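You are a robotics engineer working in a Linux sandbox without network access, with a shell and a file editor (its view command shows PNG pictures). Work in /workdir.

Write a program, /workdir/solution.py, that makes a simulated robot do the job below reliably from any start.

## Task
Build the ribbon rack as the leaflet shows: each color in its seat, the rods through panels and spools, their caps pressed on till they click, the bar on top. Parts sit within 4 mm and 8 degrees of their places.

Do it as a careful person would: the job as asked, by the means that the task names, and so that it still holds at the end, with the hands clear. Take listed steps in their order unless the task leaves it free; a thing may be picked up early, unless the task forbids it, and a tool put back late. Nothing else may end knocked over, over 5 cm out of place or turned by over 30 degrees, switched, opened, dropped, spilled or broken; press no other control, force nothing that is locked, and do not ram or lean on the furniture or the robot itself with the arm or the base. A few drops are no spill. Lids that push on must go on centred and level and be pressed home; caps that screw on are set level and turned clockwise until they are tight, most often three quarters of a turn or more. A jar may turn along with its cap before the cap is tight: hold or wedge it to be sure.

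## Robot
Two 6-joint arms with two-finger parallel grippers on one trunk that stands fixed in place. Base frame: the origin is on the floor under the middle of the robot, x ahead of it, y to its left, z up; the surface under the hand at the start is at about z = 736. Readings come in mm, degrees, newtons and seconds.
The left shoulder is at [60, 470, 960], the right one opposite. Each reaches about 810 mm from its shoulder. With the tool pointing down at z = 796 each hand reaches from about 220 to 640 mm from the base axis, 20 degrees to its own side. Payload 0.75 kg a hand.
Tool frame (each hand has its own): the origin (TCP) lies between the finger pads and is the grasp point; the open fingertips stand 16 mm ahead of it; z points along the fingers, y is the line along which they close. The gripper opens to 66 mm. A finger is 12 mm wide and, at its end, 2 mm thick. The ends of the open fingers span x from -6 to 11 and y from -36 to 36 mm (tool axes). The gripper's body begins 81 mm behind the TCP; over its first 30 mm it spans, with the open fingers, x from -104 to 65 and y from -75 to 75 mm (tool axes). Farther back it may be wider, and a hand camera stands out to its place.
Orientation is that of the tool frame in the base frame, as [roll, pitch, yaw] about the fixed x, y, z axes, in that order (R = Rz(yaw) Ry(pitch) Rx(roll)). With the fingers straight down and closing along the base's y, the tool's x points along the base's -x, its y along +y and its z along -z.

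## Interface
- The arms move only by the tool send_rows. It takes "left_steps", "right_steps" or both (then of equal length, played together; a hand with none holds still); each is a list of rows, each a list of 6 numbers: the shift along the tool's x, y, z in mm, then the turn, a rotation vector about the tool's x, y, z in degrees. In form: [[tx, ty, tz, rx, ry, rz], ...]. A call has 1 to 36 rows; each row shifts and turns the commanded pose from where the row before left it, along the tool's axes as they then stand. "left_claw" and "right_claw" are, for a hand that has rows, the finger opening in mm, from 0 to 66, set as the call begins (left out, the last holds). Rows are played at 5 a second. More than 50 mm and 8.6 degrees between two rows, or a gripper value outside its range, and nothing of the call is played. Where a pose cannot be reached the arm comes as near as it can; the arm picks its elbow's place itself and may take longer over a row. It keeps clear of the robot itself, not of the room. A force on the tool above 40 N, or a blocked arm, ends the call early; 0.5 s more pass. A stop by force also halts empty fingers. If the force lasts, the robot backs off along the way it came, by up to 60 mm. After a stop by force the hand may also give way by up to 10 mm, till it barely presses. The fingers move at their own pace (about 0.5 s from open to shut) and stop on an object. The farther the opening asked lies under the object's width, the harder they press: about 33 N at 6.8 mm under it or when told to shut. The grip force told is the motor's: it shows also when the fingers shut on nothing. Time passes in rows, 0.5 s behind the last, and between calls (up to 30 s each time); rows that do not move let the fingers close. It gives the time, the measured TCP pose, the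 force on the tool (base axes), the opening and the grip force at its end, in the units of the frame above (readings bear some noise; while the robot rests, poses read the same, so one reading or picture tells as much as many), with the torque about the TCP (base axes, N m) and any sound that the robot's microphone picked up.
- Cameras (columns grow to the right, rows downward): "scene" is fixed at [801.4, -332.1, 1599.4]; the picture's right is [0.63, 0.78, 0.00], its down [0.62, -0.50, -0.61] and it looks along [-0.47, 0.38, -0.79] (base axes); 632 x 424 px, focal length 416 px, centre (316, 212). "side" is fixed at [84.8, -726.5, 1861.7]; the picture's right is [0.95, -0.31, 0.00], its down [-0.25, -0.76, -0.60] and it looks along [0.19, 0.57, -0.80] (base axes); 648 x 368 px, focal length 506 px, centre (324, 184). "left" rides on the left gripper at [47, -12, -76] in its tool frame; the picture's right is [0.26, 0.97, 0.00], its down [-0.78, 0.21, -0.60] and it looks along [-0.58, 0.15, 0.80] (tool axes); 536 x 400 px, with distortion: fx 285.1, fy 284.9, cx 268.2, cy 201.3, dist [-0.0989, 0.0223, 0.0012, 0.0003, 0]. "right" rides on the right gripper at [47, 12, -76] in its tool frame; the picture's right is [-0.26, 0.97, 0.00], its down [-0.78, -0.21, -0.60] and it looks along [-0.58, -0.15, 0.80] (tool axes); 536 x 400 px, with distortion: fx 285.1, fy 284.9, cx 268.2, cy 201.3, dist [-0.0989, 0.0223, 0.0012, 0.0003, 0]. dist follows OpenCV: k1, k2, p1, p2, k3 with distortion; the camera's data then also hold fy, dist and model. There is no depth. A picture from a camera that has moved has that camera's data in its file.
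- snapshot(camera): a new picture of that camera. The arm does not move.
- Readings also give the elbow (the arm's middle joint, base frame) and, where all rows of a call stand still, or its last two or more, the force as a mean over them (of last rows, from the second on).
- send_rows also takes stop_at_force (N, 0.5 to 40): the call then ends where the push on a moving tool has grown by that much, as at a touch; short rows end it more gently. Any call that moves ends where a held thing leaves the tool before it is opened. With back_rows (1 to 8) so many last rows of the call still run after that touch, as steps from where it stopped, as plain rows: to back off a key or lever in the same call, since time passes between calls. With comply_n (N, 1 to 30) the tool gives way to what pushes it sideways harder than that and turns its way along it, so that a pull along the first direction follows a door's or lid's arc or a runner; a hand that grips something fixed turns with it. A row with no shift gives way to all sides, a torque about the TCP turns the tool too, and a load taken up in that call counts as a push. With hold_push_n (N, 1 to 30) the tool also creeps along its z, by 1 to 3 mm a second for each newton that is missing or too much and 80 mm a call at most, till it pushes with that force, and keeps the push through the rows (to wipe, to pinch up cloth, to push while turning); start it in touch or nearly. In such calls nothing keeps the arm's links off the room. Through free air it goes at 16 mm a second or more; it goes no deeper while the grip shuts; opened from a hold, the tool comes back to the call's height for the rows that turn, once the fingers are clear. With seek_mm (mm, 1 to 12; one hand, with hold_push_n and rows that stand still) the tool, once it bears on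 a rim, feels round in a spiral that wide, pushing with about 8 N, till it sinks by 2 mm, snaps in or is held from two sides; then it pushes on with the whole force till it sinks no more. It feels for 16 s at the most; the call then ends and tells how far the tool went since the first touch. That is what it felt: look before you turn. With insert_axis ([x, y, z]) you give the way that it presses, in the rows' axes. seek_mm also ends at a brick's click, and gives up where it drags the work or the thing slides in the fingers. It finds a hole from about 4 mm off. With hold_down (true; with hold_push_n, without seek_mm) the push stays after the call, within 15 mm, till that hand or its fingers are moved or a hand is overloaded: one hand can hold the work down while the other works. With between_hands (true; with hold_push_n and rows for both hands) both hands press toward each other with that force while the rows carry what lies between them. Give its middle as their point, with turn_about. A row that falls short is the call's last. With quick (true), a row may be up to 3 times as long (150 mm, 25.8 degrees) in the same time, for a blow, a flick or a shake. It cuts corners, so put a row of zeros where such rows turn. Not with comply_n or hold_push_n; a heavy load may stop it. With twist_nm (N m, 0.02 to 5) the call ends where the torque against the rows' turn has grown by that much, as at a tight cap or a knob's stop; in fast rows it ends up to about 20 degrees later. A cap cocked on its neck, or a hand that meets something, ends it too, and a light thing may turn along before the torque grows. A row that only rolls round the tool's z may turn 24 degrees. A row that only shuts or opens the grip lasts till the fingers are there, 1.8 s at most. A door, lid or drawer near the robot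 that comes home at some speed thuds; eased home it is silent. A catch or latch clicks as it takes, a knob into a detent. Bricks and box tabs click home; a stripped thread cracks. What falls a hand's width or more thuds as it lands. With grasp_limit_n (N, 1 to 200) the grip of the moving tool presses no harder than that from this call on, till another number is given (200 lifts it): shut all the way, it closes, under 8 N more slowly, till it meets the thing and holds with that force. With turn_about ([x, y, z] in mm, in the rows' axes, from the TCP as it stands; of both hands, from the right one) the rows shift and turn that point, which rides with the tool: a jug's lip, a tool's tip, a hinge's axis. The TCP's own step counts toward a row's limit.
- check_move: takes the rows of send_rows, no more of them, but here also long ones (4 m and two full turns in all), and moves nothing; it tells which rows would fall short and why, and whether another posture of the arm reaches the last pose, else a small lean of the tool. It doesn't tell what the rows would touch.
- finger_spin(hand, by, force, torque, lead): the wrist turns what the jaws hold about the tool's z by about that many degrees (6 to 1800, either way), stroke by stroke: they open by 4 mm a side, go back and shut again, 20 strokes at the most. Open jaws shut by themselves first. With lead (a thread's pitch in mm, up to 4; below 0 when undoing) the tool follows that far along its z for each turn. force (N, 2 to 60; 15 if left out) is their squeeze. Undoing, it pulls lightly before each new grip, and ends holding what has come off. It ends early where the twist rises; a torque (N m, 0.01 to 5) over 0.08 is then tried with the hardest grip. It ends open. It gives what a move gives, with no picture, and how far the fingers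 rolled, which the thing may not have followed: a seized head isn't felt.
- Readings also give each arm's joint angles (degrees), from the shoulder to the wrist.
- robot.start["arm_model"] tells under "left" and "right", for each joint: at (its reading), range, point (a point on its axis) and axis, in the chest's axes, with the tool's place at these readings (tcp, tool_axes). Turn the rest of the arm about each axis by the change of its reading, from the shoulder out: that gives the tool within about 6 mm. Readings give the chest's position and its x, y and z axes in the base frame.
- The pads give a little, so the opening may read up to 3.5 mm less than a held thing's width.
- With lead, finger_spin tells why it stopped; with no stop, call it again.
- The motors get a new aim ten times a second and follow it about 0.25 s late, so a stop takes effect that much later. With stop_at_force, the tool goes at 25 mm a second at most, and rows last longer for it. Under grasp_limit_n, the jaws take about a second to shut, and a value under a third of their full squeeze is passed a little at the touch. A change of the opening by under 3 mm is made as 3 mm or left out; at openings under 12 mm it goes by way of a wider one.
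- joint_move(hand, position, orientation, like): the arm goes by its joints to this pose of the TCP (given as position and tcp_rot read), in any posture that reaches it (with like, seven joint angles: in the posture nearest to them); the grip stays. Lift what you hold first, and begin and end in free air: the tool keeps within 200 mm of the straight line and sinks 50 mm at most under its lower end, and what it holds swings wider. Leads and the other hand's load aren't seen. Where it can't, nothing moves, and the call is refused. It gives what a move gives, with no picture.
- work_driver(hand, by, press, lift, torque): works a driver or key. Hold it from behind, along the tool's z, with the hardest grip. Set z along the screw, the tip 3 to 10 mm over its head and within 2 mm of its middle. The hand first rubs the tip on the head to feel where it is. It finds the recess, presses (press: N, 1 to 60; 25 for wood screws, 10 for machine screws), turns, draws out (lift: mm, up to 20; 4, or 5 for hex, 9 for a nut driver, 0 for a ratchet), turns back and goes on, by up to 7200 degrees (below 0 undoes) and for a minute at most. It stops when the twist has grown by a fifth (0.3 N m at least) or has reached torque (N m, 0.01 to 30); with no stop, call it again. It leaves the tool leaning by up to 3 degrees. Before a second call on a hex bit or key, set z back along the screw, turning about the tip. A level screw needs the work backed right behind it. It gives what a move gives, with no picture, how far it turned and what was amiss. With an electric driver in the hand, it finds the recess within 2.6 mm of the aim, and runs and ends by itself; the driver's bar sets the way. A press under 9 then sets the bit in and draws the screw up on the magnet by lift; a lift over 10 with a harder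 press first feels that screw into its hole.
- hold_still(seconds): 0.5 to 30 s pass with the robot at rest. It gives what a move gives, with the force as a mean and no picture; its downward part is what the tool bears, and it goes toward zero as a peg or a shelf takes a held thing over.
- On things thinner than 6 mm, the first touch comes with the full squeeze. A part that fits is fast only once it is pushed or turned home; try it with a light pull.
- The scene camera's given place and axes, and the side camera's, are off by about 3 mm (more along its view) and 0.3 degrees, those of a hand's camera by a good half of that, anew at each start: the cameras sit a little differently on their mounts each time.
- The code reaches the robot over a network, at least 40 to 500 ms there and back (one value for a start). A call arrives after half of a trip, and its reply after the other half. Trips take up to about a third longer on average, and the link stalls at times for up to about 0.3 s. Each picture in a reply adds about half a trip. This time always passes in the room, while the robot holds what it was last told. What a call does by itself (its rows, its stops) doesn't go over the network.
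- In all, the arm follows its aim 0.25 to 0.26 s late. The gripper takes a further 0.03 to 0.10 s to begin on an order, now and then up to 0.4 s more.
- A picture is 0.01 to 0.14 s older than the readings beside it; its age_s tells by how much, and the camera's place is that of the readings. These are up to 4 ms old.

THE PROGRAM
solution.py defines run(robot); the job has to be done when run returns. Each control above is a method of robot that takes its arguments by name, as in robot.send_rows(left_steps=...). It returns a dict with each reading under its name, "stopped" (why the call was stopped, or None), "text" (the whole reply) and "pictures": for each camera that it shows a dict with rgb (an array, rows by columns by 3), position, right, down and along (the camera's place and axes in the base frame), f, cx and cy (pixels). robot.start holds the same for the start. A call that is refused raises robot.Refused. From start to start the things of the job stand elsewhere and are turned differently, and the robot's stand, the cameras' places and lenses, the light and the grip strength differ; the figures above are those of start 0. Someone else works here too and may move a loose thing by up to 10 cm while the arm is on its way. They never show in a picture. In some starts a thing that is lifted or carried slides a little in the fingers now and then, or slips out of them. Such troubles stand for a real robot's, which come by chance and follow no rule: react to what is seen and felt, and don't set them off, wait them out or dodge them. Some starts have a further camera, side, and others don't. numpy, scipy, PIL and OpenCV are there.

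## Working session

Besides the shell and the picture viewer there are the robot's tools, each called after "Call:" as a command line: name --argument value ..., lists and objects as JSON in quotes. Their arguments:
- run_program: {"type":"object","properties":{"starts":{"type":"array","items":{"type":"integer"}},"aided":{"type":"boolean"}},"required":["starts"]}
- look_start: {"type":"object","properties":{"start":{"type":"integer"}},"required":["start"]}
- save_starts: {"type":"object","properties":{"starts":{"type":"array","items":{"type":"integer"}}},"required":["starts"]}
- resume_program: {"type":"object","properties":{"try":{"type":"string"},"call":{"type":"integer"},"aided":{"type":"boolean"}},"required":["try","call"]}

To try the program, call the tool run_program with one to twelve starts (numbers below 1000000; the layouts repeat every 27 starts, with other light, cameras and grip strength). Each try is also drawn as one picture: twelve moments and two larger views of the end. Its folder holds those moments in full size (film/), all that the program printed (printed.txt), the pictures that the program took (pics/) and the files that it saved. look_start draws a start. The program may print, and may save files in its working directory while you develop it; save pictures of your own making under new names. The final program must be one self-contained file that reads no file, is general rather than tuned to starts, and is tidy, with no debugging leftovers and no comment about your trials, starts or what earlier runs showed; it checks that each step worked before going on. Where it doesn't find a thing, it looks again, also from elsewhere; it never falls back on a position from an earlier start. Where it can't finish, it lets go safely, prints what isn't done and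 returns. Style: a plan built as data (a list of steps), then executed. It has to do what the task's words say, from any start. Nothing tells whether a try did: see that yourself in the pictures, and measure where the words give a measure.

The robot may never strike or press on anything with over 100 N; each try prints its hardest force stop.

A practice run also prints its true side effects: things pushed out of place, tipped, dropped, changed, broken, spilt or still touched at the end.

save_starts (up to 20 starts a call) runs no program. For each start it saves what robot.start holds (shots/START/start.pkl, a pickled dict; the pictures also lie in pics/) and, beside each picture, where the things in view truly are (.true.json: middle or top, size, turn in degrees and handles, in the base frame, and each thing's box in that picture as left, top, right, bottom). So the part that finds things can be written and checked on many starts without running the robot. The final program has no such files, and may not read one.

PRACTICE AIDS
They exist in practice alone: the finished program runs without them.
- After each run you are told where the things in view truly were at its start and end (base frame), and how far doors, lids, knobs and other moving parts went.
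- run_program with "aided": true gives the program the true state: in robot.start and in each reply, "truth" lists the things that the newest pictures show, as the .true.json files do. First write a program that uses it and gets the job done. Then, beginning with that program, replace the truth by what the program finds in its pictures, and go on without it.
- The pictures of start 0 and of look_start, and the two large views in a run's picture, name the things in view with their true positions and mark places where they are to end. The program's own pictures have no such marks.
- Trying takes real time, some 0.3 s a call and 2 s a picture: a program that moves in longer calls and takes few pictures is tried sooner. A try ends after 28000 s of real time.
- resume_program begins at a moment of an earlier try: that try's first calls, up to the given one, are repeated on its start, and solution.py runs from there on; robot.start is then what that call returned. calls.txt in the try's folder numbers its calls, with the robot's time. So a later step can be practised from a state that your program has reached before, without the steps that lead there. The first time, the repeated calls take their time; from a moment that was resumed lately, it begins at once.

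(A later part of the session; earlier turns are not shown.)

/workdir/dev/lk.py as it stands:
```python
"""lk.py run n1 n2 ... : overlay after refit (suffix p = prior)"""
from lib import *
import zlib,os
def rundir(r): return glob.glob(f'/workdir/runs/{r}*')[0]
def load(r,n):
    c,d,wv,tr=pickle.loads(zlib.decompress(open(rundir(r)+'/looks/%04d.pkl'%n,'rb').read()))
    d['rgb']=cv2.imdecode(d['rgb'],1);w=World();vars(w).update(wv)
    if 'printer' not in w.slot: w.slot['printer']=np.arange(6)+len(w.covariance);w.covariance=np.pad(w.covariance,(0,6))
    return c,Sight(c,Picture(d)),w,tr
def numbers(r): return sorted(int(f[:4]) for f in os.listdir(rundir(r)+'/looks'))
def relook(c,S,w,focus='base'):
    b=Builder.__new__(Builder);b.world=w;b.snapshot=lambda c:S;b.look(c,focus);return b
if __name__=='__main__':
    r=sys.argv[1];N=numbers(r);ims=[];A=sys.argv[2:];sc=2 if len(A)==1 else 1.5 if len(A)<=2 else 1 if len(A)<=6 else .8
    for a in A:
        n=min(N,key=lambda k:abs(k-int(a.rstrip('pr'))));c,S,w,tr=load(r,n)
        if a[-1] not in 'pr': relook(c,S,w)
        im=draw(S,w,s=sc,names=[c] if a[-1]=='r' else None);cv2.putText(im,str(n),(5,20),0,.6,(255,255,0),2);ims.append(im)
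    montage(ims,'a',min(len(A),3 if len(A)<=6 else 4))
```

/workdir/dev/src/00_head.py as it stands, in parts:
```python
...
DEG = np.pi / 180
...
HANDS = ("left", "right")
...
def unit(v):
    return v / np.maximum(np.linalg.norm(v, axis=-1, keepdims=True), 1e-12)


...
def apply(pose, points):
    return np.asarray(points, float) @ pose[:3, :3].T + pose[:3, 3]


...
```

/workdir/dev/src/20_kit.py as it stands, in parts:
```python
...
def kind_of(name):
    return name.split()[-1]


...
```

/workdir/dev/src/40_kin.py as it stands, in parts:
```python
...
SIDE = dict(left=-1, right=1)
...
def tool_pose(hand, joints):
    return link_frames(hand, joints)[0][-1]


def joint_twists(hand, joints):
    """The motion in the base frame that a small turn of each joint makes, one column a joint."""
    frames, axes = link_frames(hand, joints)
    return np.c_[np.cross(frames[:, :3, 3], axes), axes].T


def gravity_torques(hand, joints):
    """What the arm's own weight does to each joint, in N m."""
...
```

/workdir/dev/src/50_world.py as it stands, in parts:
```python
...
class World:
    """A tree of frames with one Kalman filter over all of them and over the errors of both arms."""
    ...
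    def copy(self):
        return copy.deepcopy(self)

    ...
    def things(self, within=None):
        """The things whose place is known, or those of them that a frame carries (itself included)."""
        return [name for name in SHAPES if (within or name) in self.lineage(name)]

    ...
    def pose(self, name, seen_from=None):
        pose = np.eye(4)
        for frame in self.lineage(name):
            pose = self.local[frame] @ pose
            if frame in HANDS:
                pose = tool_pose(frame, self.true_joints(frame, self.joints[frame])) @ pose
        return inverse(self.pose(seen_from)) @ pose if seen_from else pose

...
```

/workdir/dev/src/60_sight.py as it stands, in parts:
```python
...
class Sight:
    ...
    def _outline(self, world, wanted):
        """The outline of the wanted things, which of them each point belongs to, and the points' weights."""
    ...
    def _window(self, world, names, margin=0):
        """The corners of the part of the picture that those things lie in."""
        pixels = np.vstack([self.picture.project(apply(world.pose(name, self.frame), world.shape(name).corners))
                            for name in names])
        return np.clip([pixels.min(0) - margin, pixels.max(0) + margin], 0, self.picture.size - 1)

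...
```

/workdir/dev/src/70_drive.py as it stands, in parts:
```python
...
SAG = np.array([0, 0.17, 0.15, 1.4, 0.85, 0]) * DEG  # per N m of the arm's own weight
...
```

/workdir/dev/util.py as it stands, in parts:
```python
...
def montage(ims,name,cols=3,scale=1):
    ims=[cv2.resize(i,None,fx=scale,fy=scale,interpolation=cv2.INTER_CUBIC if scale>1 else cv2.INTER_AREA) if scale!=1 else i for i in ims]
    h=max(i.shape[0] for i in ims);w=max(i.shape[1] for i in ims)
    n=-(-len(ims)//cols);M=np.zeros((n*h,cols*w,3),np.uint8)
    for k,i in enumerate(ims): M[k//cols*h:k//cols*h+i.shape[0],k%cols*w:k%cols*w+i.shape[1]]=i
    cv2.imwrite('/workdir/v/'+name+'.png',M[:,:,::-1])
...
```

```bash
cd /workdir/dev; cat lib.py | head -40; cat > t_sq.py <<'E'
from lib import *
import json
rows=[]
for f in sorted(glob.glob('/workdir/runs/02[1-9]_start*/log.txt')):
    for l in open(f):
        if ' SQ ' in l:
            h,fo,q,qc,F,T,e,way=json.loads(l.split(' SQ ')[1]);q,qc,F,T,e,way=map(np.array,(q,qc,F,T,e,way))
            p=tool_pose(h,q)[:3,3];tau=joint_twists(h,q).T@np.r_[F,np.cross(p,F)+1000*T]/1000
            push=-SIDE[h]*way;pt=apply(tool_pose(h,q),10*Z);tu=joint_twists(h,q).T@np.r_[push,np.cross(pt,push)]/1000
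            rows.append((f.split('/')[3],h,fo,(qc-q+SAG*gravity_torques(h,q))/DEG,-tau,tu,-F@push,(e-q)/DEG))
for r in rows:
    if r[0] in sys.argv[1:]: print(r[0],r[1][0],r[2],'lead',r[3],'tau',r[4],'unit',r[5],'F %.1f'%r[6])
L=np.array([r[3] for r in rows]);T=np.array([r[4] for r in rows])
for j in range(6):
    A=np.c_[T[:,j],np.ones(len(T))];c=np.linalg.lstsq(A,L[:,j],rcond=None)[0];c2=np.polyfit(L[:,j],T[:,j],1)
    print(j,c,np.std(A@c-L[:,j]),'inv',1/c2[0],np.corrcoef(L[:,j],T[:,j])[0,1])
E
python t_sq.py 021_start2
```

```text
import glob,sys,time
for f in sorted(glob.glob('/workdir/dev/src/*.py')): exec(compile(open(f).read(),f,'exec'))
from util import *
np.set_printoptions(precision=2,suppress=True,linewidth=200)
def T_of(p,rpy):
    T=shift(*p);T[:3,:3]=Rotation.from_euler('xyz',rpy,degrees=True).as_matrix();return T
def kit_poses(T):
    g=lambda n:[t for t in T if n in t['name']]
    c=lambda t:np.array(t['centre'],float)
    b=g('base')[0];zt=b['centre'][2]-16
    mk=lambda xy,a:shift(xy[0],xy[1],0)@turn(Z,a)
    ang=lambda v:np.arctan2(v[1],v[0])
    out=dict(base=mk(c(b),b['yaw']*DEG))
    if g('bar'): out['bar']=mk(c(g('bar')[0]),g('bar')[0]['yaw']*DEG)
    for n,cs in (('first tray','teal yellow black red purple'),('second tray','green brown orange pink blue')):
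        I=[i for i,k in enumerate(cs.split()) if g(k+' ribbon')]
        if len(I)>=2:
            C=np.array([c(g(cs.split()[i]+' ribbon')[0]) for i in I]);f=np.polyfit(np.array(I)-2,C,1);out[n]=mk(f[1],ang(f[0]))
    if len(g('panel'))==2:
        ps=g('panel');a=ps[0]['yaw']*DEG;out['stand']=mk((c(ps[0])+c(ps[1]))/2,a)@shift(-25)
    if len(g('rod'))==2:
        rs=g('rod');out['cradle']=mk((c(rs[0])+c(rs[1]))/2,(rs[0]['yaw']+90)*DEG)@shift(-77)
    return zt,out
def start_world(st):
    w=World();S={}
    for h in HANDS:
        T=T_of(st[h+'_position'],st[h+'_tcp_rot']);w.read_arm(h,joints_for(h,T),st[h+'_gripper_width'])
    for c,d in st['pictures'].items():
        p=Picture(d);S[c]=Sight(c,p)
        if c in HANDS: w.put(c+' camera',c,inverse(w.pose(c))@p.told_pose,play((1.7,1.7,2.5),.2))
        else: w.put(c+' camera',None,p.told_pose,play((3,3,6),.35))
    return w,S
def true_world(s,w,sd=1):
    zt,K=kit_poses(truth(s));w.put('table',None,shift(z=zt),play((0,0,.4*sd),0))
    for n,T in K.items():
        w.put(n,'table',T,play((.6*sd,.6*sd,0),(0,0,.5*sd)))
        for p,L in PACKING[n].items(): w.put(p,n,L,play(.3,.3))
    return w
def draw(S,w,names=None,s=1.5,g=.7,flip=None):
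    names=names or w.things()+[h for h in HANDS if S.frame.startswith(h)]
021_start2 l [0, 6] lead [ 0.81  0.26 -0.59  0.51  0.05 -0.25] tau [ 1.23 -1.07 -0.98  0.4  -0.19 -0.03] unit [ 0.45 -0.1  -0.18  0.12 -0.04 -0.  ] F 2.8
021_start2 r [0, 6] lead [ 0.86  0.87 -0.07  0.35  0.34  0.15] tau [ 1.37  0.73  0.17  0.27  0.16 -0.01] unit [ 0.53 -0.05 -0.09  0.12  0.04  0.  ] F 2.6
021_start2 l [6, 12] lead [ 1.49  0.18 -0.77  1.05 -0.13  0.03] tau [ 2.15 -2.01 -3.65  1.19 -1.69  0.07] unit [ 0.45 -0.1  -0.18  0.12 -0.04 -0.  ] F 11.4
021_start2 r [6, 12] lead [ 1.89  0.25 -0.42  1.07  0.35 -0.06] tau [ 2.68 -0.53 -1.49  0.98 -0.47  0.06] unit [ 0.53 -0.05 -0.09  0.12  0.04  0.  ] F 7.3
021_start2 l [12, 18] lead [ 2.34  0.03 -1.03  1.46 -0.35 -0.02] tau [ 3.63 -2.64 -3.85  1.54 -1.42  0.09] unit [ 0.45 -0.1  -0.18  0.12 -0.04 -0.  ] F 12.9
021_start2 r [12, 18] lead [ 2.84  0.22 -0.54  1.36  0.39  0.07] tau [ 5.6  -0.13  0.43  1.08  1.27  0.07] unit [ 0.53 -0.05 -0.09  0.12  0.04 -0.  ] F 7.6
021_start2 l [18, 24] lead [ 3.07 -0.1  -1.3   1.98 -0.45 -0.  ] tau [ 3.35 -2.74 -4.35  1.78 -1.96  0.32] unit [ 0.45 -0.1  -0.18  0.12 -0.03  0.  ] F 14.3
021_start2 r [18, 24] lead [ 3.75  0.13 -0.68  1.97  0.18 -0.2 ] tau [ 5.04 -1.99 -3.26  2.11 -0.76  0.17] unit [ 0.53 -0.05 -0.09  0.12  0.04  0.  ] F 13.6
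021_start2 l [24, 30] lead [ 3.85 -0.22 -1.06  1.68 -0.48  0.12] tau [ 5.04 -2.74 -4.1   1.88 -1.33  0.12] unit [ 0.45 -0.09 -0.17  0.12 -0.03  0.  ] F 15.4
021_start2 r [24, 30] lead [ 4.92  0.07 -0.65  2.26  0.17 -0.22] tau [ 5.88 -1.95 -4.03  2.41 -1.27  0.1 ] unit [ 0.54 -0.05 -0.09  0.12  0.04  0.  ] F 16.8
021_start2 l [30, 0] lead [ 0.03  0.42  0.12 -0.47  0.35  0.28] tau [-0.45  0.76  0.8  -0.25  0.25  0.11] unit [ 0.45 -0.1  -0.18  0.12 -0.04  0.  ] F -1.5
021_start2 r [30, 0] lead [ 0.18  0.42 -0.04 -0.48  0.12  0.23] tau [-0.28  0.12  0.33 -0.13  0.16  0.03] unit [ 0.53 -0.05 -0.09  0.12  0.03  0.  ] F -1.0
021_start2 l [0, 6] lead [ 0.9   0.15 -0.37  0.76 -0.49 -0.09] tau [ 0.37 -1.44 -3.78  1.16 -2.09  0.13] unit [ 0.38 -0.1  -0.2   0.13 -0.05  0.  ] F 10.8
021_start2 r [0, 6] lead [ 1.44  0.75 -0.54  1.21 -0.07  0.24] tau [ 1.61 -0.35 -2.38  1.19 -1.53  0.16] unit [ 0.47 -0.06 -0.12  0.15 -0.01  0.  ] F 8.0
021_start2 l [6, 12] lead [ 1.65  0.03 -0.67  1.2  -0.8  -0.06] tau [ 1.74 -1.99 -4.76  1.64 -2.26  0.03] unit [ 0.38 -0.1  -0.2   0.13 -0.05  0.  ] F 14.7
021_start2 r [6, 12] lead [ 2.25  0.11 -0.6   1.5   0.21 -0.13] tau [4.23 0.18 0.33 1.19 0.55 0.08] unit [ 0.47 -0.06 -0.12  0.15 -0.01  0.  ] F 6.7
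021_start2 l [12, 18] lead [ 2.22 -0.11 -0.96  1.54 -0.58  0.25] tau [ 3.6  -1.19 -1.69  1.38 -0.45  0.2 ] unit [ 0.38 -0.1  -0.2   0.13 -0.04  0.  ] F 8.6
021_start2 r [12, 18] lead [ 3.38  0.08 -0.6   2.12 -0.43 -0.05] tau [ 4.33 -1.93 -3.61  2.3  -1.38  0.13] unit [ 0.47 -0.06 -0.12  0.15 -0.01  0.  ] F 13.4
021_start2 l [18, 24] lead [ 2.89 -0.26 -1.29  2.13 -0.74  0.22] tau [ 3.37 -3.   -5.8   2.43 -2.54  0.28] unit [ 0.38 -0.1  -0.2   0.13 -0.04 -0.  ] F 19.1
021_start2 r [18, 24] lead [ 4.28 -0.01 -0.63  2.78 -0.53 -0.06] tau [ 5.97 -2.2  -3.81  2.74 -1.36  0.16] unit [ 0.47 -0.06 -0.12  0.15 -0.01  0.  ] F 16.4
021_start2 l [24, 30] lead [ 2.94 -0.37 -1.12  1.6  -0.52 -0.  ] tau [ 3.73 -2.27 -3.59  1.82 -1.24  0.16] unit [ 0.38 -0.1  -0.2   0.12 -0.04  0.  ] F 13.3
021_start2 r [24, 30] lead [ 3.76 -0.07 -0.53  1.5   0.15 -0.14] tau [ 4.45 -1.32 -2.55  1.77 -0.82  0.07] unit [ 0.47 -0.06 -0.12  0.15 -0.01  0.  ] F 12.0
021_start2 l [30, 36] lead [ 3.46 -0.49 -1.36  2.24 -0.54  0.05] tau [ 3.7  -3.4  -5.92  2.52 -2.36  0.28] unit [ 0.38 -0.1  -0.2   0.12 -0.04  0.  ] F 19.4
021_start2 r [30, 36] lead [ 4.46 -0.15 -0.59  2.36  0.07  0.02] tau [ 6.08 -0.37 -1.87  2.34 -0.6   0.27] unit [ 0.47 -0.06 -0.12  0.15 -0.01  0.  ] F 14.6
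021_start2 l [36, 0] lead [-0.25  0.36  0.38 -0.67  0.26  0.19] tau [ 0.12  1.46  1.51 -0.4   0.61  0.03] unit [ 0.38 -0.1  -0.2   0.13 -0.05 -0.  ] F -2.1
021_start2 r [36, 0] lead [-0.29  0.53  0.18 -0.33  0.04 -0.08] tau [ 0.26  0.78  0.84 -0.16  0.38  0.04] unit [ 0.47 -0.06 -0.13  0.15 -0.02  0.  ] F -0.5
0 [0.67 0.21] 0.3649319250700407 inv 0.716335017490457 0.9684585698626954
1 [0.26 0.28] 0.3177359120189936 inv 0.5588548061225211 0.6812214686012266
2 [ 0.23 -0.11] 0.26531604135722225 inv 0.30227407030700226 0.8675829045058033
3 [ 1.05 -0.14] 0.32098136307381453 inv 1.1824981521630136 0.9439358460456299
4 [0.21 0.03] 0.2907662804720758 inv 0.8319587221293933 0.4991604686139484
5 [ 0.3  -0.02] 0.31702029440868446 inv 30.218965356714076 0.09936674469080069
```

```bash
cd /workdir/runs; for s in 7; do echo == $s; grep -vE " SQ |  mv" 021_start$s/log.txt | awk '/STEP 14/{p=1} p' | sed -E 's/dq \[[^]]*\] //' | cut -c1-160 | grep -v "pursue base" | head -70; done; grep -h "in hand" 021_start{0,2,5,6,7,11}/log.txt | awk '{print}' | tr -d '[]' | awk '{for(i=4;i<=9;i++){s[i]+=$i*$i}; n++} END{for(i=4;i<=9;i++)printf "%.2f ", sqrt(s[i]/n); print n}'; grep -E "CAUGHT" 021_start*/log.txt | cut -c1-80
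```

```text
== 7
[412] STEP 14 press_on ['first cap'] real 1266 t 781.60
[412] choice 4.80 right base [89.5 36.  41.4] lean 38.00
[415]    pursue stand [0.72] 0.89 [ 0.4   0.17 -1.79  0.09 -0.26 -0.13]
[415]    pursue first cap [0.39 0.31] 1.00 [-0.    0.02  0.03 -0.    0.01  0.02]
[417]    pursue stand [0.61] 0.68 [ 0.09  0.28 -0.15  0.02 -0.04 -0.  ]
[418]   align [0.05 0.98 0.26] [0.05 0.98 0.26]
[419] grasp first cap 21.10 25.60
[421]    pursue first cap [0.53] 0.99 [-0.41  0.18  0.17 -0.   -1.22  0.11]
[421]    pursue stand [0.88] 0.53 [-0.08  0.35 -0.32  0.12 -0.04 -0.11]
[421] in hand [-0.4   0.17  0.18 -0.   -1.21  0.11]
[423]    pursue first cap [0.47 0.49] 0.96 [-0.05 -0.42 -1.85 -0.    4.46  0.73]
[423]    pursue first rod [0.77] 0.58 [-0.06 -0.07 -0.04  0.   -0.    0.01]
[425]    pursue first cap [0.47 0.36] 0.88 [ 0.6  -0.28 -0.56 -0.01  0.44  0.93]
[426]   align [0.13 1.54 0.23] [ 0.13  1.54 -0.23]
[427]   align [0.07 0.05 0.54] [ 0.07  0.05 -0.54]
[428] grasp first rod 20.50 26.30
[430]    pursue first cap [0.63] 0.96 [-3.55 -0.45  1.06  0.01  0.05 -0.85]
[432]    pursue first cap [0.44 0.38] 0.96 [ 0.03  0.04  0.06  0.    0.05 -0.44]
[433]   align [0.96 0.18 2.02] [-0.96 -0.18 -2.02]
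[434]   align [0.85 0.61 1.37] [ 0.85 -0.61  1.37]
[435]   align [0.01 0.01 0.49] [-0.01 -0.01 -0.49]
[437]    pursue first cap [0.31 0.36] 0.96 [-2.99  0.07 -2.23 -0.01 -3.57 -2.44]
[438] TROUBLE the first cap has slid in the fingers
[441] choice 2.53 right base [89.5 36.  41.4] lean 37.77
[443]    pursue first cap [0.] 0.00 [0. 0. 0. 0. 0. 0.]
[443]    pursue first rod [0.79] 0.59 [ 0.02 -0.06 -0.03  0.   -0.01  0.02]
[445]    pursue first cap [0.] 0.00 [0. 0. 0. 0. 0. 0.]
[446]   align [0.52 0.44 0.89] [ 0.52 -0.44 -0.89]
[447] grasp first rod 20.50 26.00
[449]    pursue first cap [0.53] 0.98 [ 1.67 -0.17  1.41 -0.01  2.36 -1.75]
[451]    pursue first cap [0.55] 0.96 [ 0.23 -0.04  0.15 -0.    0.71  0.03]
[452]   align [0.12 1.13 0.33] [ 0.12 -1.13 -0.33]
[453]   align [0.14 0.83 0.08] [-0.14  0.83  0.08]
[455]    pursue first cap [0.35 0.37] 0.99 [  3.98  -0.07   1.62   0.77 -15.04   1.98]
[456] TROUBLE the first cap has slid in the fingers
[459] choice 4.20 right base [89.5 36.  41.4] lean 49.77
[461]    pursue first cap [0.] 0.00 [0. 0. 0. 0. 0. 0.]
[461]    pursue first rod [0.78] 0.57 [ 0.03 -0.06 -0.03  0.01 -0.    0.02]
[463]    pursue first cap [0.] 0.00 [0. 0. 0. 0. 0. 0.]
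[464]   align [2.07 0.39 0.49] [ 2.07 -0.39  0.49]
[465]   align [0.43 0.42 1.43] [-0.43 -0.42  1.43]
[466] grasp first rod 20.30 26.20
[468]    pursue first cap [0.68] 0.99 [ 1.44 -0.07  0.89  0.01  4.42 -0.  ]
[470]    pursue first cap [0.47 0.37] 0.99 [ 0.04  0.01  0.03 -0.    0.55 -0.22]
[471]   align [0.21 0.04 0.14] [-0.21 -0.04  0.14]
[473]    pursue first cap [0.38 0.37] 1.00 [-0.1   0.12 -0.05 -0.    0.08 -0.19]
[473]  stage 4 [ 6.64  0.99 -0.42] [ 0.07 -0.   -0.23]
[474] squeeze (0 6) left [-92.55  36.33  49.21] [ 0.03  0.03 -0.03 -0.49 -0.13  0.  ] [-3.0, 4.0, 0.6] 20.50
[474] squeeze (0 6) right [99.93 32.86 51.  ] [ 0.32  0.31 -0.45 -0.76 -0.15  0.52] [-6.6, -10.0, 3.4] 21.10
[475] squeeze (6 12) left [-91.85  37.38  50.3 ] [ 0.13  0.06 -0.03 -1.09 -0.14  0.2 ] [-1.9, 6.8, 0.0] 20.50
[475] squeeze (6 12) right [99.44 34.3  53.01] [ 0.36  0.26 -0.02 -0.27 -0.23 -0.28] [-3.8, -9.8, 1.3] 21.10
[476] squeeze (12 18) left [-91.19  38.84  51.38] [ 0.33  0.05 -0.05 -1.98 -0.14  0.3 ] [-0.4, 8.4, -0.2] 20.50
[476] squeeze (12 18) right [99.61 35.3  54.12] [ 0.38  0.29  0.15  0.34 -0.25 -0.88] [-7.9, -16.7, 0.4] 21.10
[477] squeeze (18 24) left [-91.11  39.64  52.58] [ 0.54  0.05 -0.05 -2.58 -0.34  0.7 ] [-6.4, 11.6, 1.6] 20.50
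[477] squeeze (18 24) right [99.23 36.4  55.98] [ 0.58  0.27  0.22 -1.67 -0.3   1.02] [-1.3, -12.8, 0.7] 21.10
[478] REPLY None {'heard': 'snap'} ['heard: snap']
[478] squeeze (24 30) left [-89.31  40.71  53.67] [ 0.52  0.04 -0.   -3.3  -0.32  0.7 ] [-0.5, 14.2, -0.6] 20.50
[478] squeeze (24 30) right [99.82 37.47 56.72] [ 0.58  0.29  0.5  -0.07 -0.43 -0.38] [-3.8, -17.5, 0.5] 21.10
[479] squeeze (30 0) left [-92.63  37.53  49.99] [ 0.19  0.06 -0.   -0.91 -0.13  0.1 ] [-0.8, -0.8, 0.2] 20.50
[479] squeeze (30 0) right [96.63 33.57 55.93] [ 0.12  0.31  0.22 -0.46  0.03  0.22] [3.4, 3.7, 0.2] 20.90
[486]    pursue first cap [0.42 0.35] 1.00 [-0.6  -0.57 -0.36  0.01 -1.03 -0.05]
[486] seated first cap [-0.56 -0.31 -0.56] 1.03 (0.42 1.00) (0.98 1.00)
[486] STEP 15 press_on ['second cap'] real 1667 t 924.50
[486] choice 1.14 right base [ 89.5 -36.   41.4] lean 30.00
[489]    pursue stand [0.84] 0.96 [ 0.68 -0.17 -1.32 -0.03 -0.21  0.14]
[489]    pursue second cap [0.51] 1.00 [-0.01  0.03 -0.   -0.01  0.    0.01]
[491]    pursue stand [0.69] 0.73 [ 0.19 -0.01  0.56  0.12 -0.04  0.1 ]
[492]   align [0.81 0.67 1.08] [-0.81 -0.67  1.08]
[493] grasp second cap 20.90 26.30
[495]    pursue second cap [0.25 0.19] 0.98 [ 0.69  0.06  1.36 -0.   -0.66  0.54]
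0.82 0.27 0.67 0.47 1.25 0.35 112
021_start0/log.txt:[337] CAUGHT first rod 33.14
021_start0/log.txt:[342] CAUGHT first rod 15.66
021_start0/log.txt:[345] CAUGHT first rod 15.00
021_start0/log.txt:[348] CAUGHT first rod 15.14
021_start0/log.txt:[351] CAUGHT first rod 14.65
021_start0/log.txt:[354] CAUGHT first rod 14.66
021_start0/log.txt:[357] CAUGHT first rod 14.63
021_start0/log.txt:[360] CAUGHT first rod 14.80
021_start0/log.txt:[382] CAUGHT first rod 3.13
021_start11/log.txt:[185] CAUGHT orange spool 15.25
021_start11/log.txt:[422] CAUGHT second rod 119.53
021_start2/log.txt:[437] CAUGHT second rod 163.77
021_start2/log.txt:[440] CAUGHT second rod 162.97
021_start2/log.txt:[443] CAUGHT second rod 162.83
021_start2/log.txt:[446] CAUGHT second rod 161.62
021_start2/log.txt:[457] CAUGHT second rod 14.51
021_start5/log.txt:[310] CAUGHT second panel 13.47
021_start5/log.txt:[373] CAUGHT second rod 119.39
021_start6/log.txt:[264] CAUGHT first panel 12.92
021_start6/log.txt:[355] CAUGHT second rod 118.57
021_start7/log.txt:[296] CAUGHT first panel 13.18
021_start7/log.txt:[333] CAUGHT second panel 13.40
```

```bash
cd /workdir/dev; export OMP_NUM_THREADS=1 OPENBLAS_NUM_THREADS=1; sed -n 40,60p lib.py; cat > zm.py <<'E'
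"""zm.py run thing n1 n2... : zoomed crop round a thing; top row raw, bottom row overlay of prior (p) or refit"""
from lk import *
r,name=sys.argv[1],sys.argv[2].replace('_',' ');A=sys.argv[3:];top=[];bot=[];N=numbers(r)
for a in A:
    n=min(N,key=lambda k:abs(k-int(a.rstrip('p'))));c,S,w,tr=load(r,n)
    if a[-1]!='p':
        try: relook(c,S,w)
        except Trouble as e: print(e)
    lo,hi=S._window(w,[name]);m=(lo+hi)/2;h=max(hi-lo)*.5+12;k=380/(2*h)
    M=np.array([[k,0,190-k*m[0]],[0,k,190-k*m[1]]]);im=cv2.warpAffine((255*(S.picture.rgb/255.)**.65).astype(np.uint8),M,(380,380),flags=cv2.INTER_CUBIC)
    cv2.putText(im,'%d %s'%(n,c),(5,20),0,.6,(255,255,0),2);top.append(im.copy())
    o,_,_=S._outline(w,w.things())
    for p,b in zip(o.pixels@M[:,:2].T+M[:,2],o.bold): cv2.circle(im,tuple(int(x) for x in p.round()),1,(255,0,255) if b else (255,255,0),-1)
    bot.append(im)
montage(top+bot,'a',len(A))
E
grep -n "self.pixels\|self.points" src/30_picture.py; python zm.py 021_start7 first_cap 423 432 437p 455p
```

```text
    names=names or w.things()+[h for h in HANDS if S.frame.startswith(h)]
    o,mem,wt=S._outline(w,names)
    im=cv2.resize((255*(np.clip(S.picture.rgb,0,255)/255)**g).astype(np.uint8),None,fx=s,fy=s,interpolation=cv2.INTER_CUBIC)
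    if len(mem):
        off,wo=o.search(4);m=(wo*np.exp(-.5*(off/.7)**2)).sum(1)
        for i,u in enumerate(o.pixels): cv2.circle(im,(int((u[0]+.5)*s),int((u[1]+.5)*s)),1 if s>1.7 else 0,(0,255,0) if m[i]>.2 else (255,0,255),-1)
    return im[::-1,::-1].copy() if S.frame[0] in 'lr' else im
def note(*a): print(*a)
74:        self.owner, self.points, self.tangents = map(np.concatenate, zip(*parts))
75:        self.pixels = picture.project(self.points)
76:        along = unit(picture.project(self.points + 0.1 * self.tangents) - self.pixels)
78:        count = max(1, len(self.pixels))
79:        self._keep(picture.shows(self.pixels))
80:        depth, in_front, _, _ = cast(scene, unit(self.points))
81:        clear = depth > np.linalg.norm(self.points, axis=1) - 0.4
84:        _, owner_a, stuff_a, normal_a = cast(scene, picture.rays(self.pixels - 1.4 * self.across))
85:        _, owner_b, stuff_b, normal_b = cast(scene, picture.rays(self.pixels + 1.4 * self.across))
113:        pull = np.stack([np.sum((self.picture.project(self.points + 0.01 * axis) - self.pixels) * self.across, 1)
115:        return np.c_[pull, np.cross(self.points, pull)]
120:        line = self.pixels[:, None] + steps[None, :, None] * self.across[:, None]
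   pursue base [0.67] 0.8049754299754299 [-0.25  0.04 -0.61 -0.01 -0.2   0.05]
   pursue first cap [0.47 0.49] 0.9583333333333334 [-0.05 -0.42 -1.85 -0.    4.46  0.73]
   pursue first cap [0.44 0.38] 0.9637681159420289 [ 0.03  0.04  0.06  0.    0.05 -0.44]
   pursue base [0.86] 0.2746319365798415 [ 0.04 -1.01  0.81 -0.13  0.08 -0.02]
```

View /workdir/v/a.png

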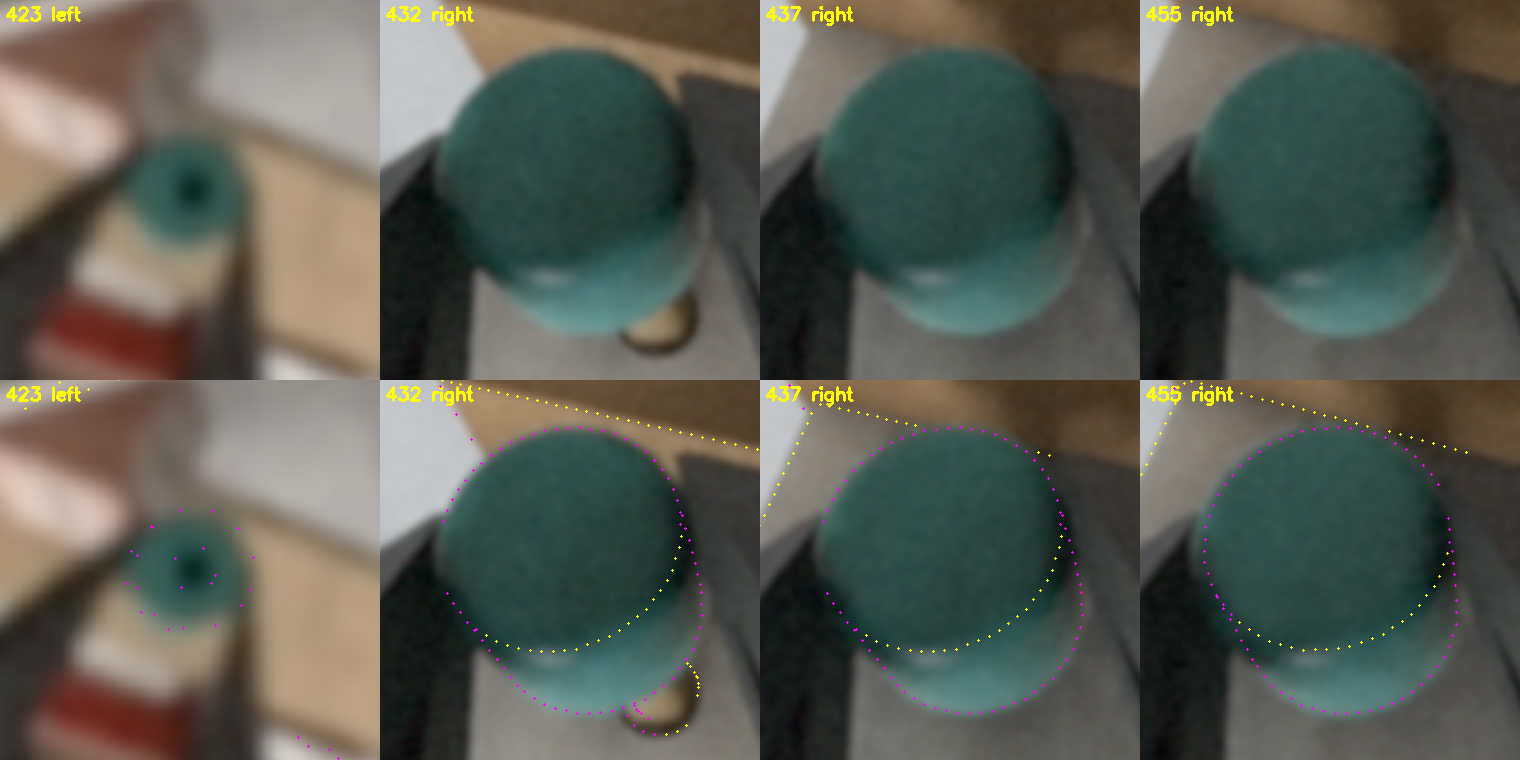

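```bash
cd /workdir/dev; cat src/10_solids.py; sed -n 55,135p src/30_picture.py
```

```text
# ---------------------------------------------------------------------------------------------------
# Shapes

class Solid:
    """A convex solid spanned between two parallel polygons with equally many corners."""

    def __init__(self, first, second, stuff):
        a, b = np.array(first, float), np.array(second, float)
        a_next, b_next = np.roll(a, -1, 0), np.roll(b, -1, 0)
        self.stuff = stuff
        self.corners = np.vstack([a, b])
        self.middle = self.corners.mean(0)
        self.radius = np.linalg.norm(self.corners - self.middle, axis=1).max()
        lid = np.cross(a[1] - a[0], a[2] - a[0])
        normals = unit(np.vstack([np.cross(b_next - a, b - a_next), lid, lid]))
        on_face = np.vstack([a, a[0], b[0]])
        self.normals = normals * np.sign(np.sum(normals * (on_face - self.middle), 1))[:, None]
        self.offsets = np.sum(self.normals * on_face, 1)
        sides, lids = self.normals[:-2], np.repeat(self.normals[-2:], len(a), 0)
        self.edges = np.stack([np.vstack([a, b, a]), np.vstack([a_next, b_next, b]),
                               np.vstack([sides] * 3), np.vstack([lids, np.roll(sides, 1, 0)])], 1)

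    def hit(self, eye, rays):
        """Where unit rays from the eye enter the solid (infinite if they miss), and the normals there."""
        slopes = rays @ self.normals.T
        slopes[np.abs(slopes) < 1e-9] = 1e-9
        reach = (self.offsets - self.normals @ eye) / slopes
        entries = np.where(slopes < 0, reach, -np.inf)
        face = entries.argmax(1)
        entry = entries[np.arange(len(rays)), face]
        leave = np.where(slopes > 0, reach, np.inf).min(1)
        return np.where((entry < leave) & (entry > 0), entry, np.inf), self.normals[face]


def prism(x0, x1, outline, stuff):
    return Solid([(x0, y, z) for y, z in outline], [(x1, y, z) for y, z in outline], stuff)


def box(xs, ys, zs, stuff):
    return prism(*xs, [(ys[0], zs[0]), (ys[1], zs[0]), (ys[1], zs[1]), (ys[0], zs[1])], stuff)


def drum(x0, x1, radius, stuff, y=0.0, z=0.0, end_radius=None):
    """A cylinder or cone along x, as a polygon of the same mean radius."""
    count = 32 if radius > 12 else 20
    angles = np.arange(count) * 2 * np.pi / count
    circle = np.c_[0 * angles, np.cos(angles), np.sin(angles)] * (1 + (np.pi / count) ** 2 / 4)
    return Solid(circle * radius + (x0, y, z), circle * (end_radius or radius) + (x1, y, z), stuff)


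class Shape:
    """Solids that move together. Edges of 'bulk' solids are not looked for: these only hide others."""

    def __init__(self, solids):
        self.solids = solids
        self.middles = np.array([s.middle for s in solids])
        self.radii = np.array([s.radius for s in solids])
        self.corners = np.vstack([s.corners for s in solids])
        self.edges = np.vstack([np.zeros((0, 4, 3))] + [s.edges for s in solids if s.stuff != "bulk"])
        self.sharp = np.sum(self.edges[:, 2] * self.edges[:, 3], 1) < np.cos(25 * DEG)


        near = middles @ rays.T > np.where(slack > 0, np.sqrt(np.abs(slack)), -np.inf)[:, None]
        eye = inverse(pose)[:3, 3]
        for solid, mask in zip(shape.solids, near):
            chosen = np.flatnonzero(mask)
            if len(chosen):
                entry, face = solid.hit(eye, rays[chosen] @ pose[:3, :3])
                closer = entry < depth[chosen]
                chosen = chosen[closer]
                depth[chosen], owner[chosen], stuff[chosen] = entry[closer], number, STUFFS.index(solid.stuff)
                normal[chosen] = face[closer] @ pose[:3, :3].T
    return depth, owner, stuff, normal


class Outline:
    """Points on those edges of a scene that the picture should show, and the edges found near them."""

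    def __init__(self, picture, scene, wanted, spacing):
        self.picture = picture
        parts = [self._sample(number, *scene[number], spacing) for number in wanted]
        self.owner, self.points, self.tangents = map(np.concatenate, zip(*parts))
        self.pixels = picture.project(self.points)
        along = unit(picture.project(self.points + 0.1 * self.tangents) - self.pixels)
        self.across = along[:, ::-1] * (1, -1)
        count = max(1, len(self.pixels))
        self._keep(picture.shows(self.pixels))
        depth, in_front, _, _ = cast(scene, unit(self.points))
        clear = depth > np.linalg.norm(self.points, axis=1) - 0.4
        self.share_in_view = float(np.sum(clear | np.isin(in_front, wanted)) / count)
        self._keep(clear)
        _, owner_a, stuff_a, normal_a = cast(scene, picture.rays(self.pixels - 1.4 * self.across))
        _, owner_b, stuff_b, normal_b = cast(scene, picture.rays(self.pixels + 1.4 * self.across))
        self.contrast = LOG_COLOURS[stuff_b] - LOG_COLOURS[stuff_a]
        self.bold = np.linalg.norm(self.contrast, axis=1) > 0.5
        self.outer = owner_a != owner_b
        differs = (stuff_a != stuff_b) | (np.sum(normal_a * normal_b, 1) < 0.85)
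        masked = (stuff_a == BULK) | (stuff_b == BULK)
        self._keep(differs & ~masked & ((owner_a == self.owner) | (owner_b == self.owner)))

    def _keep(self, mask):
        for name, value in list(vars(self).items()):
            if isinstance(value, np.ndarray):
                setattr(self, name, value[mask])

    def _sample(self, number, shape, pose, spacing):
        starts, ends, face_a, face_b = shape.edges.transpose(1, 0, 2)
        sight = inverse(pose)[:3, 3] - (starts + ends) / 2
        front_a, front_b = np.sum(face_a * sight, 1) > 0, np.sum(face_b * sight, 1) > 0
        seen = (front_a != front_b) | (front_a & shape.sharp)
        lengths = np.linalg.norm(np.cross(ends - starts, sight), axis=1) / np.sum(sight ** 2, 1)
        marks = np.r_[0, np.cumsum(np.minimum(lengths, 2) * seen * self.picture.focal[0] / spacing)]
        at = np.arange(0.5, marks[-1])
        edge = np.searchsorted(marks, at, "right") - 1
        share = (at - marks[edge]) / (marks[edge + 1] - marks[edge])
        run = ends[edge] - starts[edge]
        return np.full(len(at), number), apply(pose, starts[edge] + share[:, None] * run), unit(run) @ pose[:3, :3].T

    def slopes(self):
        """How many pixels each point moves across its edge per small step of its owner, in camera axes."""
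        pull = np.stack([np.sum((self.picture.project(self.points + 0.01 * axis) - self.pixels) * self.across, 1)
                         for axis in np.eye(3)], 1) / 0.01
        return np.c_[pull, np.cross(self.points, pull)]

    def search(self, reach):
        """Offsets (pixels across each edge) of the best edges within reach, and their worth from 0 to 1."""
        steps = np.arange(-reach - 3, reach + 4)
        line = self.pixels[:, None] + steps[None, :, None] * self.across[:, None]
        along = self.across[:, None, ::-1] * (1.5, -1.5)
        one, other = self.picture.colours(line + along), self.picture.colours(line - along)
        profile = (one + other + self.picture.colours(line)) / 3
        rise = np.linalg.norm(profile[:, 3:-1] - profile[:, 1:-3], axis=2)
        before, peak, after = rise[:, :-2], rise[:, 1:-1], rise[:, 2:]
        sideways = np.linalg.norm((one - other)[:, 3:-3], axis=2) / 1.5
        logs = np.log(profile + DARK_LEVEL)
        change = logs[:, 5:-1] - logs[:, 1:-5]
        amount = np.linalg.norm(change, axis=2)
        expected = np.linalg.norm(self.contrast, axis=1)[:, None]
        agreement = np.clip(np.sum(unit(change) * unit(self.contrast)[:, None], 2) * 1.3, 0, 1) ** 2
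        worth = np.where(self.bold[:, None], agreement * np.tanh(amount / (0.3 * expected + 1e-6)) ** 2,
                         0.6 * np.tanh(amount / 0.2) ** 2)
        worth *= np.exp(-(sideways / (0.45 * peak + 1)) ** 2) * np.tanh(peak / 6) ** 2
        worth *= (peak > before) & (peak >= after) & self.picture.shows(line[:, 3:-3], 1)
```

```bash
cd /workdir/dev; export OMP_NUM_THREADS=1 OPENBLAS_NUM_THREADS=1; cat > t_side.py <<'E'
# find looks where a thing is seen large from the side
from lk import *
kind=sys.argv[1];res=[]
for r in ['021_start%d'%s for s in (0,2,5,6,7,11)]:
    N=numbers(r)
    for n in N[len(N)*4//10::1]:
        c,d,wv,tr=pickle.loads(zlib.decompress(open(rundir(r)+'/looks/%04d.pkl'%n,'rb').read()));w=World();vars(w).update(wv)
        if c not in HANDS: continue
        for name in w.things():
            if kind_of(name)==kind:
                P=w.pose(name,c+' camera');v=unit(P[:3,3])
                if v[2]>.8 and P[2,3]<200: res.append((r,n,name,w.parent[name],round(P[2,3]),round(np.arccos(-v@P[:3,0])/DEG)))
pickle.dump(res,open('/tmp/side_%s.pkl'%kind,'wb'))
for x in sorted(res,key=lambda x:abs(x[5]-90)+x[4]/4)[:14]: print(x)
print(len(res))
E
python t_side.py cap
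```

```text
('021_start0', 219, 'second cap', 'stand', 167, 86)
('021_start5', 397, 'second cap', 'stand', 122, 55)
('021_start0', 490, 'first cap', 'base', 140, 59)
('021_start11', 446, 'second cap', 'stand', 121, 53)
('021_start6', 379, 'second cap', 'stand', 124, 53)
('021_start5', 447, 'first cap', 'base', 127, 52)
('021_start11', 292, 'second cap', 'stand', 161, 120)
('021_start5', 246, 'second cap', 'stand', 158, 121)
('021_start6', 227, 'second cap', 'stand', 162, 120)
('021_start7', 253, 'second cap', 'stand', 150, 123)
('021_start11', 286, 'second cap', 'stand', 175, 117)
('021_start5', 242, 'second cap', 'stand', 148, 124)
('021_start6', 223, 'second cap', 'stand', 148, 124)
('021_start7', 258, 'second cap', 'stand', 165, 120)
147
```

```bash
cd /workdir/dev; export OMP_NUM_THREADS=1 OPENBLAS_NUM_THREADS=1; python zm.py 021_start0 second_cap 219p >/dev/null; cp ../v/a.png /tmp/1.png; python zm.py 021_start5 second_cap 397 242 >/dev/null; cp ../v/a.png /tmp/2.png; python zm.py 021_start5 first_cap 393 >/dev/null; python -c "
import cv2,numpy as np
cv2.imwrite('/workdir/v/a.png',np.hstack([cv2.imread(f) for f in ('/tmp/1.png','/tmp/2.png','/workdir/v/a.png')]))"
```

```text
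(no output)
```

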